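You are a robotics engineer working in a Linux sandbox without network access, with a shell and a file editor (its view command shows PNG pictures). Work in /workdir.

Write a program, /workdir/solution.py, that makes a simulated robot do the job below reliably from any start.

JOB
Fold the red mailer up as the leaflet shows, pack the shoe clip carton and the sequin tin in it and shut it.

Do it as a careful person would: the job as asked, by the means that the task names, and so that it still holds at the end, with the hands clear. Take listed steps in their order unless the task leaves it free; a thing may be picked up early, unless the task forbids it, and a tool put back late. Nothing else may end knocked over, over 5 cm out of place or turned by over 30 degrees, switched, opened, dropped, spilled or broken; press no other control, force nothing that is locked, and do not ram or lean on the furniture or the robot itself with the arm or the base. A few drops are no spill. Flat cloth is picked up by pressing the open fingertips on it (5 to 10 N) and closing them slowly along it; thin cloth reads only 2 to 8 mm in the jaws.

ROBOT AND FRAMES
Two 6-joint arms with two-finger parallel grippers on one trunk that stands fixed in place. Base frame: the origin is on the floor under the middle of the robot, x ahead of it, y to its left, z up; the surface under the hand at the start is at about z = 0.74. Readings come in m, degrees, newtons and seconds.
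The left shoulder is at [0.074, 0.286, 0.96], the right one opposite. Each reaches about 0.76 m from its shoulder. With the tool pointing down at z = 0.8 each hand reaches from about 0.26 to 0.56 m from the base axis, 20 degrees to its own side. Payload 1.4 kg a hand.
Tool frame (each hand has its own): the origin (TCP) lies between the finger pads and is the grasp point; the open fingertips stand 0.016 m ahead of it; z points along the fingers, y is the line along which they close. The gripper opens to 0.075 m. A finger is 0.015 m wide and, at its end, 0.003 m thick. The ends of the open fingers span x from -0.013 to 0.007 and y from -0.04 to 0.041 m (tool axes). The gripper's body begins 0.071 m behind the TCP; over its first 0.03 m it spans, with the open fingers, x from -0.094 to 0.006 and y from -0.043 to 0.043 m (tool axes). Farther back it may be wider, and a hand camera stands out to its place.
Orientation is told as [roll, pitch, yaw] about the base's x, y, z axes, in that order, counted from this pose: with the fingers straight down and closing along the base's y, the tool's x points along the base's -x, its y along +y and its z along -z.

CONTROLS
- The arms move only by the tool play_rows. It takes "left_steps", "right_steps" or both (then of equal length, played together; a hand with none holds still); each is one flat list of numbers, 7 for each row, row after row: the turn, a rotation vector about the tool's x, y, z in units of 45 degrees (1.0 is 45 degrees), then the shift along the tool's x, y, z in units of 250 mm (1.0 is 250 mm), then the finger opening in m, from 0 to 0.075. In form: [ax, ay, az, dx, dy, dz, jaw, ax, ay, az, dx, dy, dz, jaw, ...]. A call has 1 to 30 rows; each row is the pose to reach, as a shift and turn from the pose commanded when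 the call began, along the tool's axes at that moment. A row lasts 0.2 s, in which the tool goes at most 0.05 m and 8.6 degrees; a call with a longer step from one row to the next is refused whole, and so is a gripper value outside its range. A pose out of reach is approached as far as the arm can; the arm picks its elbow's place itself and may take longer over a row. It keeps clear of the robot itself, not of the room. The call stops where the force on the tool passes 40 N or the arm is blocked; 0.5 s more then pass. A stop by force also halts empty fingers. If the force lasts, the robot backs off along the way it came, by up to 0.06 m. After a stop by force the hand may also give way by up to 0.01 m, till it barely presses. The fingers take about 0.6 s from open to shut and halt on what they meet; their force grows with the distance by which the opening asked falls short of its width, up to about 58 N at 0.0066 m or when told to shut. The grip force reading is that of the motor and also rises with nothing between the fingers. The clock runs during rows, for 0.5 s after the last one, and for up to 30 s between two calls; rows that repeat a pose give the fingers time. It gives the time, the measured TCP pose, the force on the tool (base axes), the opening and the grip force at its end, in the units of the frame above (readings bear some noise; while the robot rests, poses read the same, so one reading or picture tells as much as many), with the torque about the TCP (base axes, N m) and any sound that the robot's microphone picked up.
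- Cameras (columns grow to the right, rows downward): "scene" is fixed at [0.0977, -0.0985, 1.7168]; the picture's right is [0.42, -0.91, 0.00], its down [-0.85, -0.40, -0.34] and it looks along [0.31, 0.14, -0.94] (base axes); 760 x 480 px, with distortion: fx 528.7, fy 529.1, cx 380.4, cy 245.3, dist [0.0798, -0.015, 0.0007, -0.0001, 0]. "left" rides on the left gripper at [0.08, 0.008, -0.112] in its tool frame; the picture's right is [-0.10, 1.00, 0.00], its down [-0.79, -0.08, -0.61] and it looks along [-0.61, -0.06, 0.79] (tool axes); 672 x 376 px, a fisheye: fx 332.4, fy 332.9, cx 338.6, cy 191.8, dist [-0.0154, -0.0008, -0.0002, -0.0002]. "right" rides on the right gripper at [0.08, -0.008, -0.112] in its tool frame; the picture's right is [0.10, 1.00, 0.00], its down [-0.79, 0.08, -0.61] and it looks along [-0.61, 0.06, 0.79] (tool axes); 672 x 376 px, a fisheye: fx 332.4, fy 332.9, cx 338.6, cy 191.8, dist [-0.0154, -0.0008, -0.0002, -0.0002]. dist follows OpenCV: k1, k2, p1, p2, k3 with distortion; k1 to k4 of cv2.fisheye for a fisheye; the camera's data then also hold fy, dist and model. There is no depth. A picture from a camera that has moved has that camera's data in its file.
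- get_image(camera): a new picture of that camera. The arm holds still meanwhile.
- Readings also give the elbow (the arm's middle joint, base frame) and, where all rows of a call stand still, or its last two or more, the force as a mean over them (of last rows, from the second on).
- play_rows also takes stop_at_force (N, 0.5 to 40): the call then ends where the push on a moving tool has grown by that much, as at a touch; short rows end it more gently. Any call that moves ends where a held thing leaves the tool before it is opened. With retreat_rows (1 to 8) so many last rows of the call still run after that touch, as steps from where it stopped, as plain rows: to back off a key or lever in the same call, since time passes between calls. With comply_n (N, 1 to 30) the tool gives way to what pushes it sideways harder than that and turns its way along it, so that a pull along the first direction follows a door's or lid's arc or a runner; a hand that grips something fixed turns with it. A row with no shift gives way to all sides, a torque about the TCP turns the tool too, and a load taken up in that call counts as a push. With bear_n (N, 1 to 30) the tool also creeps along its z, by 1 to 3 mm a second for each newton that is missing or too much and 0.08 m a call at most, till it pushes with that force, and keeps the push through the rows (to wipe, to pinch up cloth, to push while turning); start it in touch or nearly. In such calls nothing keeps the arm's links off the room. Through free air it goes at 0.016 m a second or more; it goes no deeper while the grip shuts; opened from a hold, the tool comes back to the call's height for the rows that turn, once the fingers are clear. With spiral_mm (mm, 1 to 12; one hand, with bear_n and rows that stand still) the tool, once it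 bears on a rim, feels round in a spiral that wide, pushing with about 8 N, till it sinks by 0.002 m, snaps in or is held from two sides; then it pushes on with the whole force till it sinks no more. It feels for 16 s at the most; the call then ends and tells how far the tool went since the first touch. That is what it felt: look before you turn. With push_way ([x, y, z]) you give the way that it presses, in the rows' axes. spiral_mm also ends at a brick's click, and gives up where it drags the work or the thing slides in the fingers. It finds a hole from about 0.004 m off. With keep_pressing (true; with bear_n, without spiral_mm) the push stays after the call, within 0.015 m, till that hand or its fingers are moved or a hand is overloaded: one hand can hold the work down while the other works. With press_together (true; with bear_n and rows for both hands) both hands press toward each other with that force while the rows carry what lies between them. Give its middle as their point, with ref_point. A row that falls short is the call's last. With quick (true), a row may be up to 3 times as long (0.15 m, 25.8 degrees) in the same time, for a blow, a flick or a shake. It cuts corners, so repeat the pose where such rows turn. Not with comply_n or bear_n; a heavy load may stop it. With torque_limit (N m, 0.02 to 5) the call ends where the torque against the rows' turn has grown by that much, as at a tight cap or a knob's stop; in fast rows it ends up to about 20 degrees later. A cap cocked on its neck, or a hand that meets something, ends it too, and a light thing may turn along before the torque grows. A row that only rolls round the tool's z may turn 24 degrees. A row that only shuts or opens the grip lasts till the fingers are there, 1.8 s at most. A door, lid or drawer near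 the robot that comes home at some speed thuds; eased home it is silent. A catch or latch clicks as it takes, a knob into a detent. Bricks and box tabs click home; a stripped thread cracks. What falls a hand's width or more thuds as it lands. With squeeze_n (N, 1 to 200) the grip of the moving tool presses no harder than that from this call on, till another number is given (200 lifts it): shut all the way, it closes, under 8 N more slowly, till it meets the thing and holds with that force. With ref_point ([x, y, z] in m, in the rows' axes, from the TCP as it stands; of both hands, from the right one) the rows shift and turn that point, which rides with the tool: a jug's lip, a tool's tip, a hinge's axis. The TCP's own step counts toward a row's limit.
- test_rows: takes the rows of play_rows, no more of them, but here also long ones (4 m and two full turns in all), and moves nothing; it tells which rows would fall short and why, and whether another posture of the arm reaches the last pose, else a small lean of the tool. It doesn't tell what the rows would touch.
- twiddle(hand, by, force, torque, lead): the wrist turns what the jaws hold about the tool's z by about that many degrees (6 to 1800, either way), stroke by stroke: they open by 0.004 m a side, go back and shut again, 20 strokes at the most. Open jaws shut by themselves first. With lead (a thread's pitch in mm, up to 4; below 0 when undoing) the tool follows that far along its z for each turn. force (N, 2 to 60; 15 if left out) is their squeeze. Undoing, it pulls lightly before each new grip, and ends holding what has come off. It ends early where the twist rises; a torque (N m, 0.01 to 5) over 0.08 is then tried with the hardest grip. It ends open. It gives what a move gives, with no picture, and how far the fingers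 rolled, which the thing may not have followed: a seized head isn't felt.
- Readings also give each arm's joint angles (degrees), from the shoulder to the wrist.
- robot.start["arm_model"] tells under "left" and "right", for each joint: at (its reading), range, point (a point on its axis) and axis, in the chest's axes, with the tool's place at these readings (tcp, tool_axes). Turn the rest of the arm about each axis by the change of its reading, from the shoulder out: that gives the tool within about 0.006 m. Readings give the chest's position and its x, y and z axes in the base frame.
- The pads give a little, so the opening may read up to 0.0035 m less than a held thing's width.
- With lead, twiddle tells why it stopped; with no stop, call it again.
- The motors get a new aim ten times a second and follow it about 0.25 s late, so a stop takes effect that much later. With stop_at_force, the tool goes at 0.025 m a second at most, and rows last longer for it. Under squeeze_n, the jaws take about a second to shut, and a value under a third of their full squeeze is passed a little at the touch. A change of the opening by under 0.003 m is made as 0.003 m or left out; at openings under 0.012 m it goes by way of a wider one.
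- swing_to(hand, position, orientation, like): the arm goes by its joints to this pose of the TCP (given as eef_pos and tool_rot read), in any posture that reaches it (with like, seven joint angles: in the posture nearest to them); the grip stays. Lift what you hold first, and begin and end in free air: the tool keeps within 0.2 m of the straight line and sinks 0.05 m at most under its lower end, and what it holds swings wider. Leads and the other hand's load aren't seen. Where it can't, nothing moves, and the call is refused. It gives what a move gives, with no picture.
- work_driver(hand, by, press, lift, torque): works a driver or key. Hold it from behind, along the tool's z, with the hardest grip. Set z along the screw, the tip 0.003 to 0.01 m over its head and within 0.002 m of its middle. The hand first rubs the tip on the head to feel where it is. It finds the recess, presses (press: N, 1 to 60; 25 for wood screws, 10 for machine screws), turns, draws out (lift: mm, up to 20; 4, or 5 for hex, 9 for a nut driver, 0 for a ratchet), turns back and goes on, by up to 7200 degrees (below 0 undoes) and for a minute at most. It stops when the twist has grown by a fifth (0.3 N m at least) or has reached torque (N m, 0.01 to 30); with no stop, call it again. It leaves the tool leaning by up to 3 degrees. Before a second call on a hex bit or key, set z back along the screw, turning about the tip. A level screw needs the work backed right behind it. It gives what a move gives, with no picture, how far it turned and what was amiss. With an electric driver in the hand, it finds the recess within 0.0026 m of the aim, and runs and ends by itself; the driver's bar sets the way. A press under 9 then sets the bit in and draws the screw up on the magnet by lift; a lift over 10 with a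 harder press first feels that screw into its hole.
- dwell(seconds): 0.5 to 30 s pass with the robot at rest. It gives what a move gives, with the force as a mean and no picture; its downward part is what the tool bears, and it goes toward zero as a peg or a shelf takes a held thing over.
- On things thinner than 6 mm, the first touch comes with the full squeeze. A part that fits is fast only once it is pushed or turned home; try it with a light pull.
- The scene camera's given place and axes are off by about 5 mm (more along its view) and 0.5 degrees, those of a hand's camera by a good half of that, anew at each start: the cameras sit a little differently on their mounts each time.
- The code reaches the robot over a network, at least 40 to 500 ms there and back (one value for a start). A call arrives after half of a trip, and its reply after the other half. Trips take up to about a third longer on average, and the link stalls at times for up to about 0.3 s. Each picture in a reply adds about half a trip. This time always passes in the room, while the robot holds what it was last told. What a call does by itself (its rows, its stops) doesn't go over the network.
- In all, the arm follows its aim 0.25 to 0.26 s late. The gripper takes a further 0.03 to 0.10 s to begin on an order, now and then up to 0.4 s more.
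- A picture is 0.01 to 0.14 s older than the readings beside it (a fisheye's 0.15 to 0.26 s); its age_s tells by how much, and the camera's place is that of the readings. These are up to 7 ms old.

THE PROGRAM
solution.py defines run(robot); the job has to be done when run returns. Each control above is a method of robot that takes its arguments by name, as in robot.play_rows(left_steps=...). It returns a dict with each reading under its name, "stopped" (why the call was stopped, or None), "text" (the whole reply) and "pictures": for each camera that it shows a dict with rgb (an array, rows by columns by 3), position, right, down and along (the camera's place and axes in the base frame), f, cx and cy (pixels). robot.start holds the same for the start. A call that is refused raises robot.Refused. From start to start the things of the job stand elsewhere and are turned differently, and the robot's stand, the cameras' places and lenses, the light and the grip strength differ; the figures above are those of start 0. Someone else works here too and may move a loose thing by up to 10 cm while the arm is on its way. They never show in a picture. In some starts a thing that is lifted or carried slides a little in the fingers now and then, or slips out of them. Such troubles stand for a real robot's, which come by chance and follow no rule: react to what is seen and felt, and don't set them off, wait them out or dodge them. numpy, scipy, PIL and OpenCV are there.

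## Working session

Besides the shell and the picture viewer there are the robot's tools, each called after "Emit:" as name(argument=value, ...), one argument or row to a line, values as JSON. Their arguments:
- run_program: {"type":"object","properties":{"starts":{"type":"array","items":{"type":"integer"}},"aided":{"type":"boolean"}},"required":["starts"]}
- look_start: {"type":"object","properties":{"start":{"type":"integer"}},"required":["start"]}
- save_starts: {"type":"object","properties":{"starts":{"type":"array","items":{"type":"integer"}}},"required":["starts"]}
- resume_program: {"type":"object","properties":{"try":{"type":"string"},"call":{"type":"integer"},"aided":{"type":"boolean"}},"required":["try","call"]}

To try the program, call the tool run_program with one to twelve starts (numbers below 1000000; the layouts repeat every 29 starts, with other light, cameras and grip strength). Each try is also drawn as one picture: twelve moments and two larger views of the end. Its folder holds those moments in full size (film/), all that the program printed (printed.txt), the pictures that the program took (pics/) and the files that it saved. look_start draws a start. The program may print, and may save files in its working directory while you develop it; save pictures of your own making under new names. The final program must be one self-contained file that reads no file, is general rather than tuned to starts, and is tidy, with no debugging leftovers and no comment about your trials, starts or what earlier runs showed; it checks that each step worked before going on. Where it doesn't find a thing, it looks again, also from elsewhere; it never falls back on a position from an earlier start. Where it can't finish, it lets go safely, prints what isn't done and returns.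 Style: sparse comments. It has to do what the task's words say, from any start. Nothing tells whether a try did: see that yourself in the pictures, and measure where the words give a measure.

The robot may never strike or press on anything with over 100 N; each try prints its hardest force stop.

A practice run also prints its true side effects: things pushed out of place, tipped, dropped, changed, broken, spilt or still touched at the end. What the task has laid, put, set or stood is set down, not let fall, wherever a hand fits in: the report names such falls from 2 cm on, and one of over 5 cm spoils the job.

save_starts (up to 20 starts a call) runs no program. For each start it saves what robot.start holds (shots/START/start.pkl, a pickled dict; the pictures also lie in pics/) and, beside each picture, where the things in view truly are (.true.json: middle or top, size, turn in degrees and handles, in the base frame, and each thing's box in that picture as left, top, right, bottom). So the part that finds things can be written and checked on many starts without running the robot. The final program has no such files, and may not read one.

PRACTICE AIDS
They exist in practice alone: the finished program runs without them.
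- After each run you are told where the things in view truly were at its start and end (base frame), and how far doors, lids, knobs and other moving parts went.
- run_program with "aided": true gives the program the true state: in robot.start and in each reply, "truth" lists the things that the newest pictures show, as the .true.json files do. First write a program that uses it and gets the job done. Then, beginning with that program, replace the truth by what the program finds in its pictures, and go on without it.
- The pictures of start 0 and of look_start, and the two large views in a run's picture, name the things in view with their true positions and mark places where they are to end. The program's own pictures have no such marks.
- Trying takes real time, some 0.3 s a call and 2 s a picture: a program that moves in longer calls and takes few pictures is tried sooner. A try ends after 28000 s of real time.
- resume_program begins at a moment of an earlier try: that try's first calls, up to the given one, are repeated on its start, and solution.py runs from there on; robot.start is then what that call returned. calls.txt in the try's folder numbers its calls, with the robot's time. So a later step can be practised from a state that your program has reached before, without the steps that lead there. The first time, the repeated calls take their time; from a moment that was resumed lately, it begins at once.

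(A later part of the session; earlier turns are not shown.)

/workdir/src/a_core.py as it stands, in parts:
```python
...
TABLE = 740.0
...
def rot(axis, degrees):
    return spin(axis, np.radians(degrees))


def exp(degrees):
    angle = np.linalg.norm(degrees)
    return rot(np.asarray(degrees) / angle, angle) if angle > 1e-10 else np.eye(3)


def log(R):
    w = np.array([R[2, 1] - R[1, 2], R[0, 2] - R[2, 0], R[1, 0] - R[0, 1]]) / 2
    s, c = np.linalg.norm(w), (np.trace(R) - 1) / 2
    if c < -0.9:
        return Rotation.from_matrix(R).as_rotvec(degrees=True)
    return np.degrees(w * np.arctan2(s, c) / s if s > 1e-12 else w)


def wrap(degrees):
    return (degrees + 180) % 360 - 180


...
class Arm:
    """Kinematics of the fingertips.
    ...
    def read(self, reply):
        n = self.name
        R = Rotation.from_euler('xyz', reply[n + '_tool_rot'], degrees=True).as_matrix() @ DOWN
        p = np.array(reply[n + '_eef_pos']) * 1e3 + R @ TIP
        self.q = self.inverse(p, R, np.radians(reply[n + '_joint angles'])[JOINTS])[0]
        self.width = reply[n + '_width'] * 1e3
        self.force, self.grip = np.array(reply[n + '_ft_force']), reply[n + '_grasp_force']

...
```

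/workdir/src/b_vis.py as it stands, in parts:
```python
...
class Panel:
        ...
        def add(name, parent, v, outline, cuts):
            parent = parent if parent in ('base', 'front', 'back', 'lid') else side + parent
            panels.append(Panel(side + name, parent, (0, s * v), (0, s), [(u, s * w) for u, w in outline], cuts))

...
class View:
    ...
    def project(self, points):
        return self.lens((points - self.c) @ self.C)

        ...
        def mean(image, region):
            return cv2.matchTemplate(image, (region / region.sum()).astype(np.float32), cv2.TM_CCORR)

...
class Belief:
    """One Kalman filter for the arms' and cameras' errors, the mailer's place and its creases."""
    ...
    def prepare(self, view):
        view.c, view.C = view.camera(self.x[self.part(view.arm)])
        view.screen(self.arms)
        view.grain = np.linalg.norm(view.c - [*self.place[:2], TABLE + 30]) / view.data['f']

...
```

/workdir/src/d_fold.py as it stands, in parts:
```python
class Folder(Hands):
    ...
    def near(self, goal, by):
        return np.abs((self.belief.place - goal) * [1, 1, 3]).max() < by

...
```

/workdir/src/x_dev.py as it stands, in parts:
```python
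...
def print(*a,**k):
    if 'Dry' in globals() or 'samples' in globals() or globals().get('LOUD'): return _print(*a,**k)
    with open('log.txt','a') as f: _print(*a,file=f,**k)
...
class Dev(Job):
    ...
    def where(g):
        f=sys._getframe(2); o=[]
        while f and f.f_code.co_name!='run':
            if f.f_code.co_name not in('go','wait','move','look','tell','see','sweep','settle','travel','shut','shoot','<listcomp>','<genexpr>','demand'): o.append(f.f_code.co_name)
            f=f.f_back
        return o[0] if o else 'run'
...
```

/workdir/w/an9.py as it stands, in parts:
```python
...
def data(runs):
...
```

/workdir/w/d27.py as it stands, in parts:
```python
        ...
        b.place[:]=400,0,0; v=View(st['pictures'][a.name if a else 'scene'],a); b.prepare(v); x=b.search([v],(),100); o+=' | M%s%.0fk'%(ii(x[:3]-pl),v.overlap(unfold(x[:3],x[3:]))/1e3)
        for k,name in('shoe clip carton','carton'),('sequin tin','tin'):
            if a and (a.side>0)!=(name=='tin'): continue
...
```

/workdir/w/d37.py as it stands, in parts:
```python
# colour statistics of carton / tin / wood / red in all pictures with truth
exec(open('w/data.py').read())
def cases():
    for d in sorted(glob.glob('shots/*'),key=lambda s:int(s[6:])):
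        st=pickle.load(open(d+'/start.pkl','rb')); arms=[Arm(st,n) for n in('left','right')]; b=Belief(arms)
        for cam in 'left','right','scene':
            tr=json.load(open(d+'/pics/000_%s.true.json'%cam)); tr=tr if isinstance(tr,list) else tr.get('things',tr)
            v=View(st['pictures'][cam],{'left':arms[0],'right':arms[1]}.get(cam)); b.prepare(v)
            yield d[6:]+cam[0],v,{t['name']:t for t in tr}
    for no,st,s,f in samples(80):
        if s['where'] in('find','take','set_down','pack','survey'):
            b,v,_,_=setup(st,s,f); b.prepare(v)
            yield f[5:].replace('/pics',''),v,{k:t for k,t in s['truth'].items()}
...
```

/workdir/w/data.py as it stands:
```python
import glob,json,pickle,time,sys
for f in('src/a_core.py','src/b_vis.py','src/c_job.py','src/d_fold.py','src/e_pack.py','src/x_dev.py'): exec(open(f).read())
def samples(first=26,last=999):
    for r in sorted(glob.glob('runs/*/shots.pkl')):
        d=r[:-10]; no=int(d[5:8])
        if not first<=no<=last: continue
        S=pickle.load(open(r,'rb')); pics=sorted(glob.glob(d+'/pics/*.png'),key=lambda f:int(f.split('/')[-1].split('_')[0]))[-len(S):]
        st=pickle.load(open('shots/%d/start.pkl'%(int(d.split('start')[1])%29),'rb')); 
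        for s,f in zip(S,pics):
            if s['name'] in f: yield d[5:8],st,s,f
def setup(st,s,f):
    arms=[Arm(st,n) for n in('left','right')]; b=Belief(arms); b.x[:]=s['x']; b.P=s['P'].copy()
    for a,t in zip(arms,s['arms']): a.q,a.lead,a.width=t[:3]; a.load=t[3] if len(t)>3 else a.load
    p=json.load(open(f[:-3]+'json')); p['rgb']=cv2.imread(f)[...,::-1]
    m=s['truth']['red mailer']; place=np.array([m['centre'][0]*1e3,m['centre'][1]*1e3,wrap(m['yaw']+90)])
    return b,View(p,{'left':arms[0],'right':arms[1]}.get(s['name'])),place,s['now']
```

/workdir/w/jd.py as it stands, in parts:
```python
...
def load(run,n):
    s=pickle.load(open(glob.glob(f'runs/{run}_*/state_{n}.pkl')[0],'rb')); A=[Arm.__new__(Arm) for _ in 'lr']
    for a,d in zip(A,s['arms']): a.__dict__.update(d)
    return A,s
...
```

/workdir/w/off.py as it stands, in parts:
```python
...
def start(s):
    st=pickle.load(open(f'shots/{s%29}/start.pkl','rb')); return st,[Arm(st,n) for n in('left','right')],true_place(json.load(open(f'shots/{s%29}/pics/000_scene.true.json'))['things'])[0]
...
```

```bash
cd /workdir; cat > w/d38.py <<'E'
import glob,json,cv2,numpy as np
np.set_printoptions(precision=2,suppress=True,linewidth=200)
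rows=[];crops=[]
for d in sorted(glob.glob('shots/*'),key=lambda s:int(s[6:])):
    for cam in 'left','right':
        tr=json.load(open(d+'/pics/000_%s.true.json'%cam)); tr=tr if isinstance(tr,list) else tr.get('things',tr)
        t={t['name']:t for t in tr}.get('shoe clip carton')
        if not t: continue
        l,u,r,b=[int(x) for x in t['box']]
        if (r-l)*(b-u)<2200 or l<20 or u<15: continue
        im=cv2.imread(d+'/pics/000_%s.png'%cam)[...,::-1]; L=np.log(cv2.blur(im,(2,2)).astype(float)+6)
        c=L[u:b,l:r].reshape(-1,3); big=L[max(u-40,0):b+40,max(l-40,0):r+40].reshape(-1,3)
        if (c.max(1)<4).mean()>0.05: continue
        f=lambda p:np.c_[p[:,0]-p[:,2],p[:,1]-p[:,2],p[:,0]-p[:,1]]
        B=f(big); wood=(B[:,0]>0.2)&(B[:,2]<0.45)&(big.max(1)>3.4); w=np.median(B[wood],0); sd=(np.percentile(B[wood][:,1],75)-np.percentile(B[wood][:,1],25))
        C=f(c); ye=np.median(C[C[:,1]>np.percentile(C[:,1],92)],0); wh=np.median(C[C[:,0]<np.percentile(C[:,0],15)],0)
        rows.append((ye[1]-w[1],d[6:]+cam[0],w,ye-w,wh-w,sd,np.exp(np.median(big[wood][:,0]))-6))
        crops.append((ye[1]-w[1],cv2.resize(im[max(u-15,0):b+15,max(l-15,0):r+15,::-1],(120,110))))
rows.sort(key=lambda r:r[0]); crops.sort(key=lambda r:r[0])
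for r in rows[:14]+rows[-4:]: print(r[1],'wood',r[2],'yel',r[3],'white',r[4],'iqr %.2f R%.0f'%r[5:])
print(len(rows))
c=[x[1] for x in crops]; c+=[c[0]*0]*(-len(c)%10); cv2.imwrite('w/m0.png',np.vstack([np.hstack(c[i:i+10]) for i in range(0,len(c),10)]))
E
python w/d38.py
```

```text
Traceback (most recent call last):
  File "/workdir/w/d38.py", line 9, in <module>
    l,u,r,b=[int(x) for x in t['box']]
                             ~^^^^^^^
KeyError: 'box'
```

View /workdir/w/m0.png

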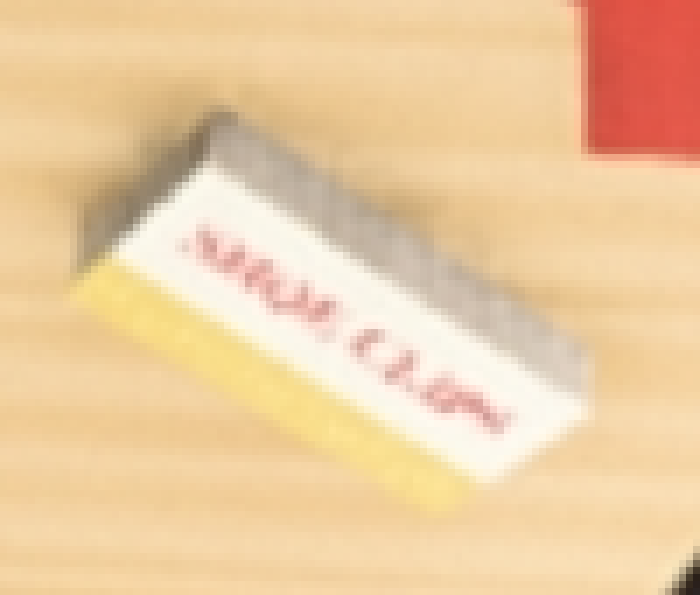

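```bash
cd /workdir; python -c "
import json
t=json.load(open('shots/0/pics/000_right.true.json')); t=t if isinstance(t,list) else t.get('things',t); print([x for x in t if 'carton' in x['name']] or t[0])"
```

```text
[{'name': 'shoe clip carton', 'centre': [0.344, -0.351, 0.748], 'size': [0.095, 0.048, 0.017], 'yaw': 165.0, 'tilt': 0, 'foot_top_z': [0.74, 0.757], 'box': [213, 11, 276, 108]}]
```

```bash
cd /workdir; sed -i "s/        if not t: continue/        if not t or 'box' not in t: continue/" w/d38.py; python w/d38.py
```

```text
924l wood [0.29 0.23 0.04] yel [0.34 0.08 0.24] white [-0.29 -0.23 -0.04] iqr 0.06 R254
922l wood [0.43 0.28 0.14] yel [ 0.06  0.08 -0.04] white [-0.31 -0.23 -0.1 ] iqr 0.08 R221
28l wood [0.42 0.26 0.15] yel [ 0.09  0.1  -0.01] white [-0.26 -0.18 -0.09] iqr 0.07 R239
907l wood [0.45 0.29 0.17] yel [0.13 0.1  0.03] white [-0.32 -0.21 -0.11] iqr 0.10 R232
915r wood [0.38 0.25 0.13] yel [ 0.08  0.11 -0.03] white [-0.31 -0.2  -0.11] iqr 0.06 R248
908l wood [0.47 0.3  0.17] yel [ 0.09  0.12 -0.04] white [-0.3  -0.22 -0.1 ] iqr 0.08 R229
908r wood [0.39 0.28 0.11] yel [ 0.07  0.12 -0.06] white [-0.35 -0.24 -0.11] iqr 0.07 R255
929r wood [0.53 0.35 0.18] yel [ 0.11  0.14 -0.03] white [-0.36 -0.23 -0.12] iqr 0.08 R232
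931r wood [0.42 0.25 0.16] yel [ 0.1   0.14 -0.03] white [-0.32 -0.19 -0.12] iqr 0.06 R245
918r wood [0.52 0.32 0.2 ] yel [ 0.12  0.14 -0.02] white [-0.36 -0.22 -0.13] iqr 0.08 R223
907r wood [0.51 0.31 0.21] yel [0.27 0.14 0.06] white [-0.34 -0.21 -0.13] iqr 0.12 R228
911r wood [0.3  0.28 0.02] yel [ 0.13  0.15 -0.02] white [-0.29 -0.27 -0.02] iqr 0.07 R255
901r wood [0.36 0.22 0.14] yel [ 0.13  0.15 -0.02] white [-0.3  -0.2  -0.11] iqr 0.06 R237
17r wood [0.55 0.35 0.19] yel [ 0.09  0.15 -0.06] white [-0.39 -0.24 -0.16] iqr 0.06 R255
926r wood [0.56 0.37 0.19] yel [ 1.19  1.2  -0.  ] white [-0.41 -0.28 -0.13] iqr 0.07 R154
14l wood [0.41 0.28 0.13] yel [1.24 1.22 0.02] white [-0.33 -0.23 -0.11] iqr 0.07 R151
928r wood [0.49 0.3  0.19] yel [1.54 1.53 0.02] white [-0.36 -0.24 -0.12] iqr 0.11 R200
14r wood [0.46 0.3  0.15] yel [1.75 1.74 0.01] white [-0.38 -0.26 -0.12] iqr 0.12 R140
60
```

View /workdir/w/m0.png

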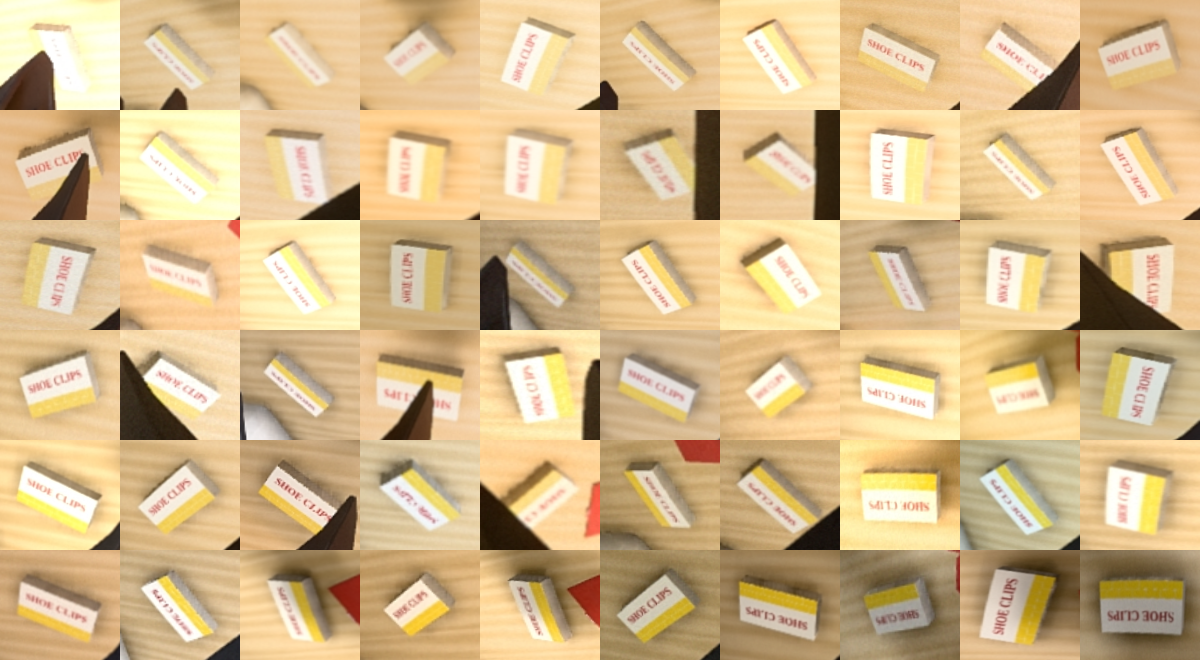

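```bash
cd /workdir; cat > w/d39.py <<'E'
# dataset of rectified-ready views, cached
exec(open('w/data.py').read())
def cases():
    for d in sorted(glob.glob('shots/*'),key=lambda s:int(s[6:])):
        st=pickle.load(open(d+'/start.pkl','rb')); arms=[Arm(st,n) for n in('left','right')]; b=Belief(arms); T={}
        for cam in 'left','right','scene':
            for t in json.load(open(d+'/pics/000_%s.true.json'%cam)): T[t['name']]=t
        for cam in 'left','right','scene':
            tr={t['name']:t for t in json.load(open(d+'/pics/000_%s.true.json'%cam))}
            v=View(st['pictures'][cam],{'left':arms[0],'right':arms[1]}.get(cam)); b.prepare(v)
            yield d[6:]+cam[0],v,T,tr,False
    for no,st,s,f in samples(89):
        if s['where'] in('find','take','set_down','pack') and not('093_start6' in f and s['n']>40):
            b,v,_,_=setup(st,s,f); b.prepare(v)
            yield f[5:].replace('/pics','').replace('start','s')[:-4]+':'+s['where'],v,s['truth'],{k:s['truth'][k] for k in s['fresh']},True
out=[]
for tag,v,T,tr,cal in cases():
    out.append(dict(tag=tag,T={k:T.get(k) for k in('shoe clip carton','sequin tin')},inview={k:k in tr for k in('shoe clip carton','sequin tin')},cal=cal,
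       rgb=v.rgb.copy(),covered=v.covered.astype(np.uint8),c=v.c,C=v.C,data={k:x for k,x in v.data.items() if k!='rgb'}))
pickle.dump(out,open('w/items.pkl','wb')); print(len(out))
E
python w/d39.py; ls -la w/items.pkl; grep -h "spot" runs/093_start[3459]/log.txt | grep -E "take|pack|set_down" | cut -c1-80 | head -40
```

```text
#25 take spot r carton 0.35 [466 -220 52] err[3 0 0]
#37 set_down spot r carton 0.61 [410 -383 40] err[-1 3 0]
#43 take spot l tin 0.80 [468 390 0] err[3 -5 0]
#52 set_down spot l tin 0.82 [404 395 0] err[1 -3 0]
#554 take spot r carton 0.68 [414 -389 40] err[3 -3 0]
#568 pack spot r carton 0.28 [439 0 90] err[-2 -2 0]
#577 take spot l tin 0.80 [404 389 0] err[1 -9 0]
#593 pack spot l tin 0.69 [441 2 0] err[-1 -10 0]
#26 take spot r carton 0.56 [574 -360 225] err[0 0 -1]
#28 take spot r carton 0.70 [574 -358 228] err[0 2 2]
#41 set_down spot r carton 0.66 [412 -387 220] err[1 0 1]
#47 take spot l tin 0.81 [506 260 0] err[-1 -4 0]
#60 set_down spot l tin 0.80 [404 387 0] err[-2 -2 0]
#516 take spot r carton 0.67 [410 -385 220] err[-1 2 1]
#528 pack spot r carton 0.07 [430 0 270] err[-18 5 1]
#546 take spot l tin 0.80 [406 389 0] err[0 0 0]
#560 pack spot l tin 0.72 [443 1 0] err[-2 -1 0]
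#25 take spot r carton 0.83 [484 -418 128] err[3 -6 -2]
#36 set_down spot r carton 0.86 [406 -385 220] err[4 4 -1]
#42 take spot l tin 0.86 [496 248 0] err[3 -3 0]
#52 set_down spot l tin 0.88 [408 381 0] err[2 -2 0]
#535 take spot r carton 0.87 [406 -389 220] err[4 0 -1]
#550 pack spot r carton 0.66 [442 10 270] err[-2 15 1]
#559 take spot l tin 0.86 [404 377 0] err[-2 -6 0]
#572 pack spot l tin 0.75 [439 0 0] err[-2 -4 0]
#25 take spot r carton 0.60 [400 -344 200] err[5 -7 -1]
#37 set_down spot r carton 0.50 [408 -385 220] err[4 -6 0]
#43 take spot l tin 0.81 [466 332 0] err[4 -6 0]
#55 set_down spot l tin 0.82 [410 383 0] err[5 -7 0]Traceback (most recent call last):
  File "/workdir/w/d39.py", line 17, in <module>
    for tag,v,T,tr,cal in cases():
                          ~~~~~^^
  File "/workdir/w/d39.py", line 7, in cases
    for t in json.load(open(d+'/pics/000_%s.true.json'%cam)): T[t['name']]=t
                                                                ~^^^^^^^^
TypeError: string indices must be integers, not 'str'
ls: cannot access 'w/items.pkl': No such file or directory
```

```bash
cd /workdir; python - <<'E'
import json
t=json.load(open('shots/0/pics/000_right.true.json')); print(type(t), list(t)[:6])
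E
sed -i "s/json.load(open(d+'\/pics\/000_%s.true.json'%cam))/json.load(open(d+'\/pics\/000_%s.true.json'%cam))['things']/g" w/d39.py; python w/d39.py; ls -la w/items.pkl
```

```text
<class 'dict'> ['time_s', 'things']
385
-rw-r--r-- 1 agent agent 423098861 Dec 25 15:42 w/items.pkl
```

```bash
cd /workdir; cat > w/d40.py <<'E'
import sys,pickle
for f in('src/a_core.py','src/b_vis.py'): exec(open(f).read())
D=pickle.load(open('w/items.pkl','rb'))
def view(d):
    v=View.__new__(View); v.data=d['data']; v.rgb=d['rgb']; im=v.rgb.astype(np.float32)+6; v.colour=np.log(im); v.covered=d['covered'].astype(np.float32); v.c,v.C=d['c'],d['C']; return v
def ev(spot,name='carton',show=8):
    key={'carton':'shoe clip carton','tin':'sequin tin'}[name]; hit=[];fp=[];miss=[];err=[]
    for d in D:
        t=d['T'][key]
        if t is None: continue
        v=view(d); c=np.array(t['centre'])*1e3; floor=c[2]-748.5 if c[2]<775 else None
        if floor is None: continue
        inbox=floor>1.5; floor=floor*inbox
        s,x,y,yaw=spot(v,name,(430,0),560,floor); e=np.hypot(x-c[0],y-c[1]); far=np.linalg.norm(c-v.c)
        uv=v.project(c+np.array([[0,0,8],[30,0,8],[-30,0,8],[0,30,8],[0,-30,8]])).astype(int); H,W=v.covered.shape
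        vis=(uv>0).all() and (uv<[W,H]).all() and not v.covered[uv[:,1],uv[:,0]].any() and d['inview'][key] and (c-v.c)@v.C[:,2]>0.45*far
        if e<(20 if d['cal'] else 30+far*.1):
            hit.append((s,d['tag'],far,vis))
            if d['cal'] and far<400: err.append((x-c[0],y-c[1],wrap(2*(yaw-t['yaw']))/2*(name=='carton'),d['tag']))
        else:
            fp.append((s,d['tag'],x,y))
            if vis and far<560: miss.append((d['tag'],round(far),round(spot(v,name,c,40,floor)[0],2)))
    hit.sort(); fp.sort(reverse=True); near=[h for h in hit if h[2]<560 and h[3]]
    print(name,'hits',len(hit),'near',len(near),'pct5/25/50',np.percentile([h[0] for h in near],[5,25,50]).round(2))
    print(' low',' '.join('%s %.2f'%(h[1],h[0]) for h in near[:show])); print(' fp ',' '.join('%s %.2f(%d,%d)'%(f[1],f[0],f[2],f[3]) for f in fp[:show])); print(' miss',len(miss),miss[:show])
    E=np.array([e[:3] for e in err]); print(' err n',len(E),'rms',np.sqrt((E**2).mean(0)).round(1),'worst',[(e[3],np.round(e[:3]).tolist()) for e in sorted(err,key=lambda e:-np.hypot(e[0],e[1])-abs(e[2]))[:3]])
    return hit,fp
E
cat > w/d41.py <<'E'
exec(open('w/d40.py').read())
def spot(self, name, centre, span, floor=0.0):
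        steps = np.arange(-span - 80, span + 81, 2.0)
        x, y = np.meshgrid(centre[0] + steps, centre[1] + steps, indexing='ij')
        uv = self.project(np.dstack([x, y, 0 * x + TABLE + floor + (9 if name == 'tin' else 14)])).astype(np.float32)
        r, g, b = np.moveaxis(cv2.remap(self.colour, uv, None, cv2.INTER_LINEAR), -1, 0)
        seen = (cv2.remap(self.covered, uv, None, cv2.INTER_LINEAR, borderValue=1) == 0) & (np.maximum(r, b) > 3.4)
        wood = seen & (r - b > 0.2) & (r - g < 0.45)
        if wood.sum() < 300:
            return 0, *centre[:2], 0
        warm, gold = r - b - np.median((r - b)[wood]), g - b - np.median((g - b)[wood])
        pale, blue, yellow = (np.clip(f, 0, 1).astype(np.float32) * seen
                              for f in (np.minimum(-gold / 0.12 - 0.4, 3 - (r - g) / 0.2), -warm / 0.3 - 2, gold / A[0]))
        u, v = np.mgrid[-76:77:2, -76:77:2]
        def mean(image, region):
            return cv2.matchTemplate(image, (region / region.sum()).astype(np.float32), cv2.TM_CCORR)
        def match(yaw):
            a, c = np.tensordot(rot(Z, -yaw)[:2, :2], [u, v], 1)
            out = np.maximum(abs(a) - 47.5, abs(c) - 24)
            score = (mean(pale - blue, (out < 0) & (c > -10)) + mean(A[1]*yellow - A[2]*pale, (out < 0) & (c < -10))
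                  - mean(A[3]*pale + A[4]*yellow+A[5]*~seen.astype(bool)*np.float32(1), (out > 0) & (out < 20)))
            i, j = np.add(np.unravel_index(score.argmax(), score.shape), 38)
            return score.max(), x[i, j], y[i, j], yaw
        rough = max(map(match, range(0, 360, 15)))[3]
        return max(map(match, rough + np.arange(-10, 11, 2.5)))
if len(sys.argv)<2: ev(View.spot); ev(View.spot,'tin')
else: A=eval(sys.argv[1]); print(A); ev(spot)
E
(time python w/d41.py) > w/o1.txt 2>&1 & python w/d41.py "(0.2,0.4,0.4,1.2,0.4,0.0)"; wait; cat w/o1.txt
```

```text
(0.2, 0.4, 0.4, 1.2, 0.4, 0.0)
carton hits 234 near 109 pct5/25/50 [0.18 0.54 0.75]
 low 924r 0.01 4r 0.04 922r 0.14 932r 0.16 9r 0.17 093_s4/028_right:find 0.18 089_s2/026_right:find 0.19 921r 0.23
 fp  10s 0.59(892,-322) 089_s0/575_right:pack 0.58(444,16) 093_s3/614_right:pack 0.54(90,384) 919s 0.50(874,-220) 093_s5/616_left:pack 0.47(806,-58) 093_s4/607_left:pack 0.43(716,-4) 089_s2/607_left:take 0.42(250,254) 093_s8/689_left:pack 0.42(702,-10)
 miss 18 [('17r', 486, np.float32(-0.0)), ('22r', 398, np.float32(-0.01)), ('908r', 436, np.float32(0.08)), ('911r', 497, np.float32(-0.01)), ('915r', 425, np.float32(0.0)), ('917r', 440, np.float32(-0.0)), ('918r', 412, np.float32(-0.01)), ('929r', 416, np.float32(-0.0))]
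 err n 72 rms [3.8 5.1 1.5] worst [('089_s7/052_right:set_down', [9.0, -15.0, 0.0]), ('093_s5/594_right:pack', [-2.0, 15.0, 1.0]), ('093_s12/588_right:pack', [-8.0, 14.0, 0.0])]
tin hits 305 near 114 pct5/25/50 [0.63 0.75 0.81]
 low 918r 0.49 1r 0.57 089_s1/625_right:pack 0.58 900r 0.59 929r 0.61 093_s26/660_right:pack 0.63 28l 0.63 093_s4/575_right:pack 0.65
 fp  089_s0/043_right:set_down 0.65(374,174) 093_s9/047_right:set_down 0.63(458,302) 093_s9/032_right:take 0.60(460,308) 089_s2/044_right:set_down 0.60(470,176) 089_s7/052_right:set_down 0.59(472,282) 3r 0.56(680,-524) 914r 0.56(632,-536) 093_s4/032_right:take 0.55(504,234)
 miss 3 [('924l', 473, 0), ('089_s0/575_right:pack', 545, np.float32(0.68)), ('089_s7/576_right:pack', 553, np.float32(0.6))]
 err n 78 rms [3.5 3.7 0. ] worst [('089_s0/063_left:set_down', [6.0, -9.0, 0.0]), ('093_s3/639_left:pack', [0.0, -10.0, 0.0]), ('089_s0/047_left:find', [8.0, -5.0, 0.0])]

real	3m33.588s
user	3m22.254s
sys	0m14.397sTraceback (most recent call last):
  File "/workdir/w/d41.py", line 27, in <module>
    else: A=eval(sys.argv[1]); print(A); ev(spot)
                                         ~~^^^^^^
  File "<string>", line 14, in ev
  File "/workdir/w/d41.py", line 24, in spot
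    rough = max(map(match, range(0, 360, 15)))[3]
            ~~~^^^^^^^^^^^^^^^^^^^^^^^^^^^^^^^
  File "/workdir/w/d41.py", line 21, in match
    - mean(A[3]*pale + A[4]*yellow+A[5]*~seen.astype(bool)*np.float32(1), (out > 0) & (out < 20)))
      ~~~~^^^^^^^^^^^^^^^^^^^^^^^^^^^^^^^^^^^^^^^^^^^^^^^^^^^^^^^^^^^^^^^^^^^^^^^^^^^^^^^^^^^^^^^
  File "/workdir/w/d41.py", line 16, in mean
    return cv2.matchTemplate(image, (region / region.sum()).astype(np.float32), cv2.TM_CCORR)
           ~~~~~~~~~~~~~~~~~^^^^^^^^^^^^^^^^^^^^^^^^^^^^^^^^^^^^^^^^^^^^^^^^^^^^^^^^^^^^^^^^^
cv2.error: OpenCV(4.12.0) /io/opencv/modules/imgproc/src/templmatch.cpp:1168: error: (-215:Assertion failed) (depth == CV_8U || depth == CV_32F) && type == _templ.type() && _img.dims() <= 2 in function 'matchTemplate'
```

```bash
cd /workdir; sed -i "s/spot(v,name,(430,0),560,floor)/spot(v,name,(430,0),(200,560),floor)/; s/round(spot(v,name,c,40,floor)\[0\],2)/'%.2f'%spot(v,name,c,40,floor)[0]/" w/d40.py; cat > w/d41.py <<'E'
exec(open('w/d40.py').read())
def spot(self, name, centre, span, floor=0.0):
        x, y = np.meshgrid(*(c + np.arange(-s - 80, s + 81, 2.0) for c, s in zip(centre, np.ones(2) * span)), indexing='ij')
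        uv = self.project(np.dstack([x, y, 0 * x + TABLE + floor + (9 if name == 'tin' else 14)])).astype(np.float32)
        r, g, b = np.moveaxis(cv2.remap(self.colour, uv, None, cv2.INTER_LINEAR), -1, 0)
        seen = (cv2.remap(self.covered, uv, None, cv2.INTER_LINEAR, borderValue=1) == 0) & (np.maximum(r, b) > 3.4)
        wood = seen & (r - b > 0.2) & (r - g < 0.45)
        if wood.sum() < 300:
            return 0, *centre[:2], 0
        warm, gold = r - b - np.median((r - b)[wood]), g - b - np.median((g - b)[wood])
        pale, blue, yellow = (np.clip(f, 0, 1).astype(np.float32) * seen
                              for f in (np.minimum(-gold / 0.12 - 0.4, 3 - (r - g) / 0.2), -warm / 0.3 - 2, gold / A[0]))
        u, v = np.mgrid[-76:77:2, -76:77:2]
        def mean(image, region):
            return cv2.matchTemplate(image.astype(np.float32), (region / region.sum()).astype(np.float32), cv2.TM_CCORR)
        def match(yaw):
            a, c = np.tensordot(rot(Z, -yaw)[:2, :2], [u, v], 1)
            out = np.maximum(abs(a) - 47.5, abs(c) - 24)
            score = (mean(pale - blue, (out < 0) & (c > -10)) + mean(A[1]*yellow - A[2]*pale, (out < 0) & (c < -10))
                  - mean(A[3]*pale + A[4]*yellow+A[5]*~seen, (out > 0) & (out < 20)))
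            if name=='tin':
                out = np.hypot(a, c) - 27
                score = mean(blue, out < 0) - mean(A[3]*np.maximum(pale,blue)+A[5]*~seen, (out > 9) & (out < 25))
            i, j = np.add(np.unravel_index(score.argmax(), score.shape), 38)
            return score.max(), x[i, j], y[i, j], yaw
        if name=='tin': return match(0)
        rough = max(map(match, range(0, 360, 15)))[3]
        return max(map(match, rough + np.arange(-10, 11, 2.5)))
cv2.setNumThreads(1)
A=eval(sys.argv[1]); print(A); ev(spot); ev(spot,'tin')
E
python w/d41.py "(0.2,0.4,0.4,1.2,0.4,0.0)" > w/o1.txt 2>&1 & python w/d41.py "(0.15,0.3,0.6,1.5,0.3,0.5)"; wait; cat w/o1.txt
```

```text
(0.15, 0.3, 0.6, 1.5, 0.3, 0.5)
carton hits 283 near 115 pct5/25/50 [0.54 0.89 0.97]
 low 089_s0/597_left:pack 0.20 089_s7/052_right:set_down 0.26 093_s3/639_left:pack 0.31 089_s7/032_right:take 0.33 093_s3/029_right:take 0.50 093_s9/047_right:set_down 0.54 4r 0.54 093_s4/050_right:set_down 0.58
 fp  089_s0/027_right:find 0.73(368,-362) 927r 0.70(264,-548) 093_s12/588_right:pack 0.69(438,20) 089_s2/027_scene:find 0.68(538,-404) 093_s3/600_right:take 0.68(406,414) 089_s2/066_left:set_down 0.68(388,-368) 089_s1/625_right:pack 0.63(442,12) 5s 0.62(252,-408)
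 miss 12 [('932r', 542, '0.33'), ('089_s1/649_left:pack', 234, '0.11'), ('089_s2/583_right:take', 189, '0.96'), ('089_s2/619_left:pack', 234, '0.17'), ('089_s7/600_left:pack', 226, '0.07'), ('093_s12/613_left:pack', 236, '0.12'), ('093_s26/686_left:pack', 231, '0.05'), ('093_s3/600_right:take', 181, '1.09')]
 err n 65 rms [5.1 5.3 2.5] worst [('089_s0/597_left:pack', [19.0, -2.0, 1.0]), ('093_s5/594_right:pack', [-2.0, 19.0, 1.0]), ('093_s3/639_left:pack', [-17.0, -10.0, 0.0])]
tin hits 295 near 115 pct5/25/50 [0.52 0.71 0.8 ]
 low 918r 0.41 1r 0.45 900r 0.46 929r 0.46 089_s7/576_right:pack 0.48 089_s1/625_right:pack 0.49 093_s3/639_left:pack 0.53 093_s12/588_right:pack 0.55
 fp  089_s0/575_right:pack 0.56(402,370) 089_s0/043_right:set_down 0.53(374,174) 089_s7/032_right:take 0.48(480,292) 093_s9/032_right:take 0.45(460,308) 093_s4/032_right:take 0.44(504,232) 089_s26/031_right:take 0.42(474,222) 093_s4/034_right:take 0.40(504,226) 089_s7/052_right:set_down 0.40(472,282)
 miss 2 [('924l', 473, '0.00'), ('089_s0/575_right:pack', 545, '0.56')]
 err n 78 rms [3.4 3.7 0. ] worst [('089_s0/063_left:set_down', [6.0, -9.0, 0.0]), ('093_s3/639_left:pack', [0.0, -10.0, 0.0]), ('089_s0/047_left:find', [8.0, -5.0, 0.0])]
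(0.2, 0.4, 0.4, 1.2, 0.4, 0.0)
carton hits 284 near 117 pct5/25/50 [0.51 0.96 1.08]
 low 089_s7/052_right:set_down 0.34 089_s1/649_left:pack 0.39 089_s7/032_right:take 0.42 093_s12/613_left:pack 0.42 093_s3/639_left:pack 0.46 093_s3/614_right:pack 0.49 932r 0.51 093_s3/029_right:take 0.57
 fp  927r 0.94(264,-550) 093_s12/588_right:pack 0.91(438,6) 089_s2/583_right:take 0.89(534,288) 938r 0.85(588,-562) 093_s9/032_right:take 0.85(406,-358) 5s 0.82(252,-398) 093_s6/048_scene:find 0.82(292,296) 093_s6/035_scene:find 0.82(292,296)
 miss 10 [('089_s0/597_left:pack', 228, '0.34'), ('089_s2/583_right:take', 189, '1.03'), ('089_s2/619_left:pack', 234, '0.35'), ('089_s7/600_left:pack', 226, '0.26'), ('093_s26/686_left:pack', 231, '0.32'), ('093_s3/600_right:take', 181, '1.22'), ('093_s4/607_left:pack', 230, '0.22'), ('093_s5/616_left:pack', 231, '0.26')]
 err n 69 rms [5.2 5.1 2.1] worst [('089_s7/032_right:take', [17.0, -10.0, -1.0]), ('093_s3/639_left:pack', [-17.0, -10.0, 0.0]), ('093_s3/029_right:take', [-11.0, 12.0, -2.0])]
tin hits 310 near 115 pct5/25/50 [0.61 0.74 0.82]
 low 918r 0.46 1r 0.52 900r 0.54 089_s7/576_right:pack 0.55 089_s1/625_right:pack 0.56 929r 0.60 093_s3/639_left:pack 0.62 093_s4/575_right:pack 0.62
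 fp  089_s0/575_right:pack 0.63(402,370) 089_s0/043_right:set_down 0.60(374,174) 089_s7/052_right:set_down 0.60(474,284) 093_s9/047_right:set_down 0.58(458,300) 089_s2/044_right:set_down 0.54(470,174) 093_s9/032_right:take 0.53(460,308) 089_s26/031_right:take 0.51(474,222) 093_s4/032_right:take 0.51(504,234)
 miss 2 [('924l', 473, '0.00'), ('089_s0/575_right:pack', 545, '0.63')]
 err n 78 rms [3.4 3.7 0. ] worst [('089_s0/063_left:set_down', [6.0, -9.0, 0.0]), ('093_s3/639_left:pack', [0.0, -10.0, 0.0]), ('089_s0/047_left:find', [8.0, -5.0, 0.0])]
```

```bash
cd /workdir; python - <<'E'
s=open('w/d40.py').read()
s=s.replace("        if floor is None: continue","        if floor is None or (name=='carton' and 'left:pack' in d['tag']) or (name=='tin' and 'right:pack' in d['tag']): continue")
s=s.replace("if e<(20 if d['cal'] else 30+far*.1):","if e<(10 if d['cal'] else 30)+far*.1:")
s=s.replace("floor=floor*inbox","floor=floor*inbox")
s=s.replace("if d['cal'] and far<400:","if d['cal'] and far<330:")
open('w/d40.py','w').write(s)
E
cat > w/d41.py <<'E'
exec(open('w/d40.py').read())
def spot(self, name, centre, span, floor=0.0):
        x, y = np.meshgrid(*(c + np.arange(-s - 80, s + 81, 2.0) for c, s in zip(centre, np.ones(2) * span)), indexing='ij')
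        uv = self.project(np.dstack([x, y, 0 * x + TABLE + floor + (9 if name == 'tin' else 14)])).astype(np.float32)
        r, g, b = np.moveaxis(cv2.remap(self.colour, uv, None, cv2.INTER_LINEAR), -1, 0)
        seen = (cv2.remap(self.covered, uv, None, cv2.INTER_LINEAR, borderValue=1) == 0) & (np.maximum(r, b) > 3.4)
        wood = seen & (r - b > 0.2) & (r - g < 0.45)
        if wood.sum() < 300:
            return 0, *centre[:2], 0
        warm, gold = r - b - np.median((r - b)[wood]), g - b - np.median((g - b)[wood])
        pale, blue, yellow, rosy = (np.clip(f, 0, 1) * seen for f in (
            np.minimum(-gold / 0.12 - 0.4, 3 - (r - g) / 0.2), -warm / 0.3 - 2, gold / 0.2, (r - g - cv2.erode(r - g, np.ones((9, 9)))) / 0.1 - 0.4))
        u, v = np.mgrid[-76:77:2, -76:77:2]
        def mean(image, region):
            return cv2.matchTemplate(image.astype(np.float32), (region / region.sum()).astype(np.float32), cv2.TM_CCORR)
        slant = np.hypot(x - self.c[0], y - self.c[1])[38:-38, 38:-38] / (self.c[2] - TABLE)
        def match(yaw):
            a, c = np.tensordot(rot(Z, -yaw)[:2, :2], [u, v], 1)
            out = np.maximum(abs(a) - 47.5, abs(c) - 24)
            if name=='tin':
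                out = np.hypot(a, c) - 27
                score = mean(blue, out < 0) - mean(np.maximum(pale,blue)+0.3*~seen, (out > 9) & (out < 25))
            else:
                top, band = (out < 0) & (c > -10), (out < 0) & (c < -10)
                marks = A[0]+A[1]*mean(rosy * (gold < -0.08), (out<-6)&(c>-4)) + A[2]*mean(yellow, band)
                score = mean(pale - blue, top) * marks - mean(A[3]*pale, band) - mean(A[4]*pale + A[5]*yellow + 0.3*~seen, (out > 0) & (out < 20))
            score = score - 0.3*(slant - 1.5).clip(0)
            i, j = np.add(np.unravel_index(score.argmax(), score.shape), 38)
            return score.max(), x[i, j], y[i, j], yaw
        if name=='tin': return match(0)
        rough = max(map(match, range(0, 360, 15)))[3]
        return max(map(match, rough + np.arange(-10, 11, 2.5)))
cv2.setNumThreads(1)
A=eval(sys.argv[1]); print(A); ev(spot); len(sys.argv)>2 and ev(spot,'tin')
E
python w/d41.py "(0.3,0.6,0.5,0.3,0.9,0.3)" t > w/o1.txt 2>&1 & python w/d41.py "(0.15,0.9,0.5,0.3,0.7,0.2)"; wait; cat w/o1.txt
```

```text
(0.15, 0.9, 0.5, 0.3, 0.7, 0.2)
carton hits 213 near 117 pct5/25/50 [0.25 0.58 0.69]
 low 089_s7/052_right:set_down 0.02 093_s3/614_right:pack 0.08 932r 0.08 089_s7/032_right:take 0.08 089_s2/583_right:take 0.16 093_s3/029_right:take 0.23 4r 0.26 093_s9/047_right:set_down 0.29
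 fp  089_s26/066_left:set_down 0.63(574,524) 2l 0.63(556,444) 093_s4/075_left:set_down 0.63(628,556) 912l 0.62(566,530) 093_s26/068_left:set_down 0.62(574,522) 930l 0.62(560,444) 938l 0.61(568,514) 17l 0.61(602,518)
 miss 0 []
 err n 47 rms [6.  7.3 1.8] worst [('089_s1/625_right:pack', [2.0, 24.0, 0.0]), ('093_s9/047_right:set_down', [14.0, -19.0, 0.0]), ('093_s3/614_right:pack', [-17.0, 16.0, 0.0])]
(0.3, 0.6, 0.5, 0.3, 0.9, 0.3)
carton hits 247 near 117 pct5/25/50 [0.24 0.6  0.7 ]
 low 089_s7/052_right:set_down -0.02 089_s7/032_right:take 0.04 093_s3/614_right:pack 0.05 932r 0.09 089_s2/583_right:take 0.12 093_s3/029_right:take 0.21 093_s9/047_right:set_down 0.25 4r 0.28
 fp  2l 0.47(556,444) 093_s26/669_left:take 0.47(610,480) 093_s12/588_right:pack 0.47(438,20) 093_s4/075_left:set_down 0.45(624,560) 089_s26/066_left:set_down 0.44(574,524) 13l 0.44(584,506) 930l 0.44(560,444) 093_s26/068_left:set_down 0.43(574,522)
 miss 0 []
 err n 47 rms [5.7 6.3 2.5] worst [('089_s0/027_right:find', [20.0, -11.0, 0.0]), ('089_s1/625_right:pack', [2.0, 22.0, 0.0]), ('089_s7/576_right:pack', [5.0, 18.0, 1.0])]
tin hits 284 near 109 pct5/25/50 [0.64 0.75 0.81]
 low 918r 0.50 929r 0.55 900r 0.55 1r 0.56 28l 0.61 093_s3/639_left:pack 0.63 093_s6/040_right:find 0.64 089_s2/619_left:pack 0.66
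 fp  915r 0.41(524,416) 914r 0.39(632,-536) 3r 0.17(634,-522) 929s 0.17(632,-526) 900s 0.06(634,-564) 913s 0.02(560,-540) 15s 0.00(618,162) 908s 0.00(612,-354)
 miss 1 [('924l', 473, '0.00')]
 err n 50 rms [3.4 4.2 0. ] worst [('089_s0/063_left:set_down', [6.0, -9.0, 0.0]), ('093_s3/639_left:pack', [0.0, -10.0, 0.0]), ('089_s7/585_left:take', [5.0, -8.0, 0.0])]
```

```bash
cd /workdir; cat > w/d41.py <<'E'
exec(open('w/d40.py').read())
def spot(self, name, centre, span, floor=0.0):
        x, y = np.meshgrid(*(c + np.arange(-s - 80, s + 81, 2.0) for c, s in zip(centre, np.ones(2) * span)), indexing='ij')
        uv = self.project(np.dstack([x, y, 0 * x + TABLE + floor + (9 if name == 'tin' else 14)])).astype(np.float32)
        r, g, b = np.moveaxis(cv2.remap(self.colour, uv, None, cv2.INTER_LINEAR), -1, 0)
        seen = (cv2.remap(self.covered, uv, None, cv2.INTER_LINEAR, borderValue=1) == 0) & (np.maximum(r, b) > 3.4)
        wood = seen & (r - b > 0.2) & (r - g < 0.45)
        if wood.sum() < 300:
            return 0, *centre[:2], 0
        weight = np.float32(wood + 0.02)
        warm, gold = (f - cv2.blur(np.where(wood, f, np.median(f[wood])) * weight, (A[7],A[7])) / cv2.blur(weight, (A[7],A[7])) for f in (r - b, g - b))
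        pale, blue, yellow, rosy = (np.clip(f, 0, 1) * seen for f in (
            np.minimum(-gold / 0.1 - 0.5, 3 - (r - g) / 0.2), -warm / 0.3 - 1.8, gold / 0.2, (r - g - cv2.erode(r - g, np.ones((9, 9)))) / 0.1 - 0.4))
        u, v = np.mgrid[-76:77:2, -76:77:2]
        def mean(image, region):
            return cv2.matchTemplate(image.astype(np.float32), (region / region.sum()).astype(np.float32), cv2.TM_CCORR)
        slant = np.hypot(x - self.c[0], y - self.c[1])[38:-38, 38:-38] / (self.c[2] - TABLE)
        def match(yaw):
            a, c = np.tensordot(rot(Z, -yaw)[:2, :2], [u, v], 1)
            out = np.maximum(abs(a) - 47.5, abs(c) - 24)
            if name=='tin':
                out = np.hypot(a, c) - 27
                score = mean(blue, out < 0) - mean(np.maximum(pale,blue)+0.3*~seen, (out > 9) & (out < 25))
            else:
                top, band = (out < 0) & (c > -10), (out < 0) & (c < -10)
                score = mean(pale - 3*blue, top) * (A[0]+ A[2]*mean(yellow, band)) - mean(A[3]*pale, band) - mean(A[4]*pale + A[5]*yellow + A[6]*~seen, (out > 0) & (out < 20))
            score = score - A[1]*(slant - 2).clip(0)
            i, j = np.add(np.unravel_index(score.argmax(), score.shape), 38)
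            return score.max(), x[i, j], y[i, j], yaw
        if name=='tin': return match(0)
        rough = max(map(match, range(0, 360, 15)))[3]
        return max(map(match, rough + np.arange(-10, 11, 2.5)))
cv2.setNumThreads(1)
A=eval(sys.argv[1]); print(A); ev(spot); len(sys.argv)>2 and ev(spot,'tin')
E
python w/d41.py "(0.7,0.2,0.4,0.3,0.9,0.3,0.2,91)" t > w/o1.txt 2>&1 & python w/d41.py "(0.6,0.2,0.5,0.4,0.7,0.4,0.2,131)"; wait; cat w/o1.txt
```

```text
(0.6, 0.2, 0.5, 0.4, 0.7, 0.4, 0.2, 131)
carton hits 271 near 115 pct5/25/50 [0.64 0.78 0.87]
 low 4r 0.40 089_s0/029_right:take 0.44 16r 0.48 089_s2/598_right:pack 0.48 093_s3/614_right:pack 0.50 8r 0.59 093_s9/047_right:set_down 0.67 089_s7/052_right:set_down 0.69
 fp  093_s6/035_scene:find 0.67(292,290) 093_s6/048_scene:find 0.66(292,292) 6s 0.66(292,294) 093_s6/029_scene:find 0.65(292,290) 5s 0.65(252,-390) 093_s6/041_scene:find 0.65(292,290) 903s 0.61(328,-110) 901l 0.60(272,-82)
 miss 2 [('932r', 542, '0.23'), ('093_s3/043_right:set_down', 199, '0.62')]
 err n 48 rms [5.8 8.7 0.9] worst [('093_s12/588_right:pack', [-6.0, 28.0, 0.0]), ('093_s9/032_right:take', [11.0, -21.0, -1.0]), ('089_s0/027_right:find', [22.0, -11.0, 0.0])]
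(0.7, 0.2, 0.4, 0.3, 0.9, 0.3, 0.2, 91)
carton hits 265 near 115 pct5/25/50 [0.59 0.76 0.84]
 low 932r 0.25 089_s0/029_right:take 0.40 4r 0.42 16r 0.50 093_s3/614_right:pack 0.52 089_s26/031_right:take 0.56 093_s9/032_right:take 0.60 093_s9/047_right:set_down 0.62
 fp  903s 0.62(328,-110) 5s 0.61(254,-150) 093_s6/035_scene:find 0.61(292,292) 093_s6/048_scene:find 0.60(292,292) 6s 0.59(292,296) 093_s6/029_scene:find 0.59(292,292) 093_s6/041_scene:find 0.59(292,292) 901l 0.59(272,-86)
 miss 2 [('089_s2/598_right:pack', 225, '0.16'), ('093_s3/043_right:set_down', 199, '0.36')]
 err n 44 rms [5.9 8.4 0.8] worst [('089_s0/027_right:find', [22.0, -11.0, 0.0]), ('093_s9/032_right:take', [9.0, -21.0, -1.0]), ('093_s9/047_right:set_down', [12.0, -19.0, 0.0])]
tin hits 299 near 109 pct5/25/50 [0.71 0.81 0.84]
 low 918r 0.54 929r 0.58 1r 0.60 900r 0.62 28l 0.64 093_s6/040_right:find 0.69 913l 0.73 934l 0.73
 fp  915r 0.55(524,416) 914r 0.39(632,-536) 3r 0.26(626,-524) 929s 0.17(632,-526) 913s 0.07(556,-532) 900s 0.06(634,-564) 906l 0.03(626,564) 904l 0.02(596,528)
 miss 1 [('924l', 473, '0.00')]
 err n 50 rms [3.5 4.2 0. ] worst [('089_s0/063_left:set_down', [6.0, -9.0, 0.0]), ('093_s3/639_left:pack', [0.0, -10.0, 0.0]), ('089_s7/585_left:take', [5.0, -8.0, 0.0])]
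```

```bash
cd /workdir; cat > w/d42.py <<'E'
exec(open('w/d40.py').read())
L=[('903s',328,-110),('5s',254,-150),('6s',292,294),('901l',272,-82),('5s',252,-390),('093_s3/043_right:set_down',410,-383),('089_s2/598_right:pack',440,0),('089_s0/029_right:take',None,0),('4r',None,0),('093_s12/588_right:pack',440,0),('915r',524,416),('093_s3/614_right:pack',440,0)]
o=[]
for tag,cx,cy in L:
    d=[d for d in D if d['tag']==tag][0]; v=view(d)
    if cx is None: cx,cy=np.array(d['T']['shoe clip carton']['centre'][:2])*1e3
    x,y=np.meshgrid(cx+np.arange(-130,130,1.),cy+np.arange(-130,130,1.),indexing='ij'); uv=v.project(np.dstack([x,y,0*x+754])).astype(np.float32)
    im=cv2.remap(v.rgb[...,::-1].copy(),uv,None,cv2.INTER_LINEAR); cv2.putText(im,tag,(2,12),0,0.45,(255,0,0),1); o.append(im)
cv2.imwrite('w/m0.png',np.vstack([np.hstack(o[i:i+4]) for i in range(0,12,4)]))
E
python w/d42.py
```

```text
(no output)
```

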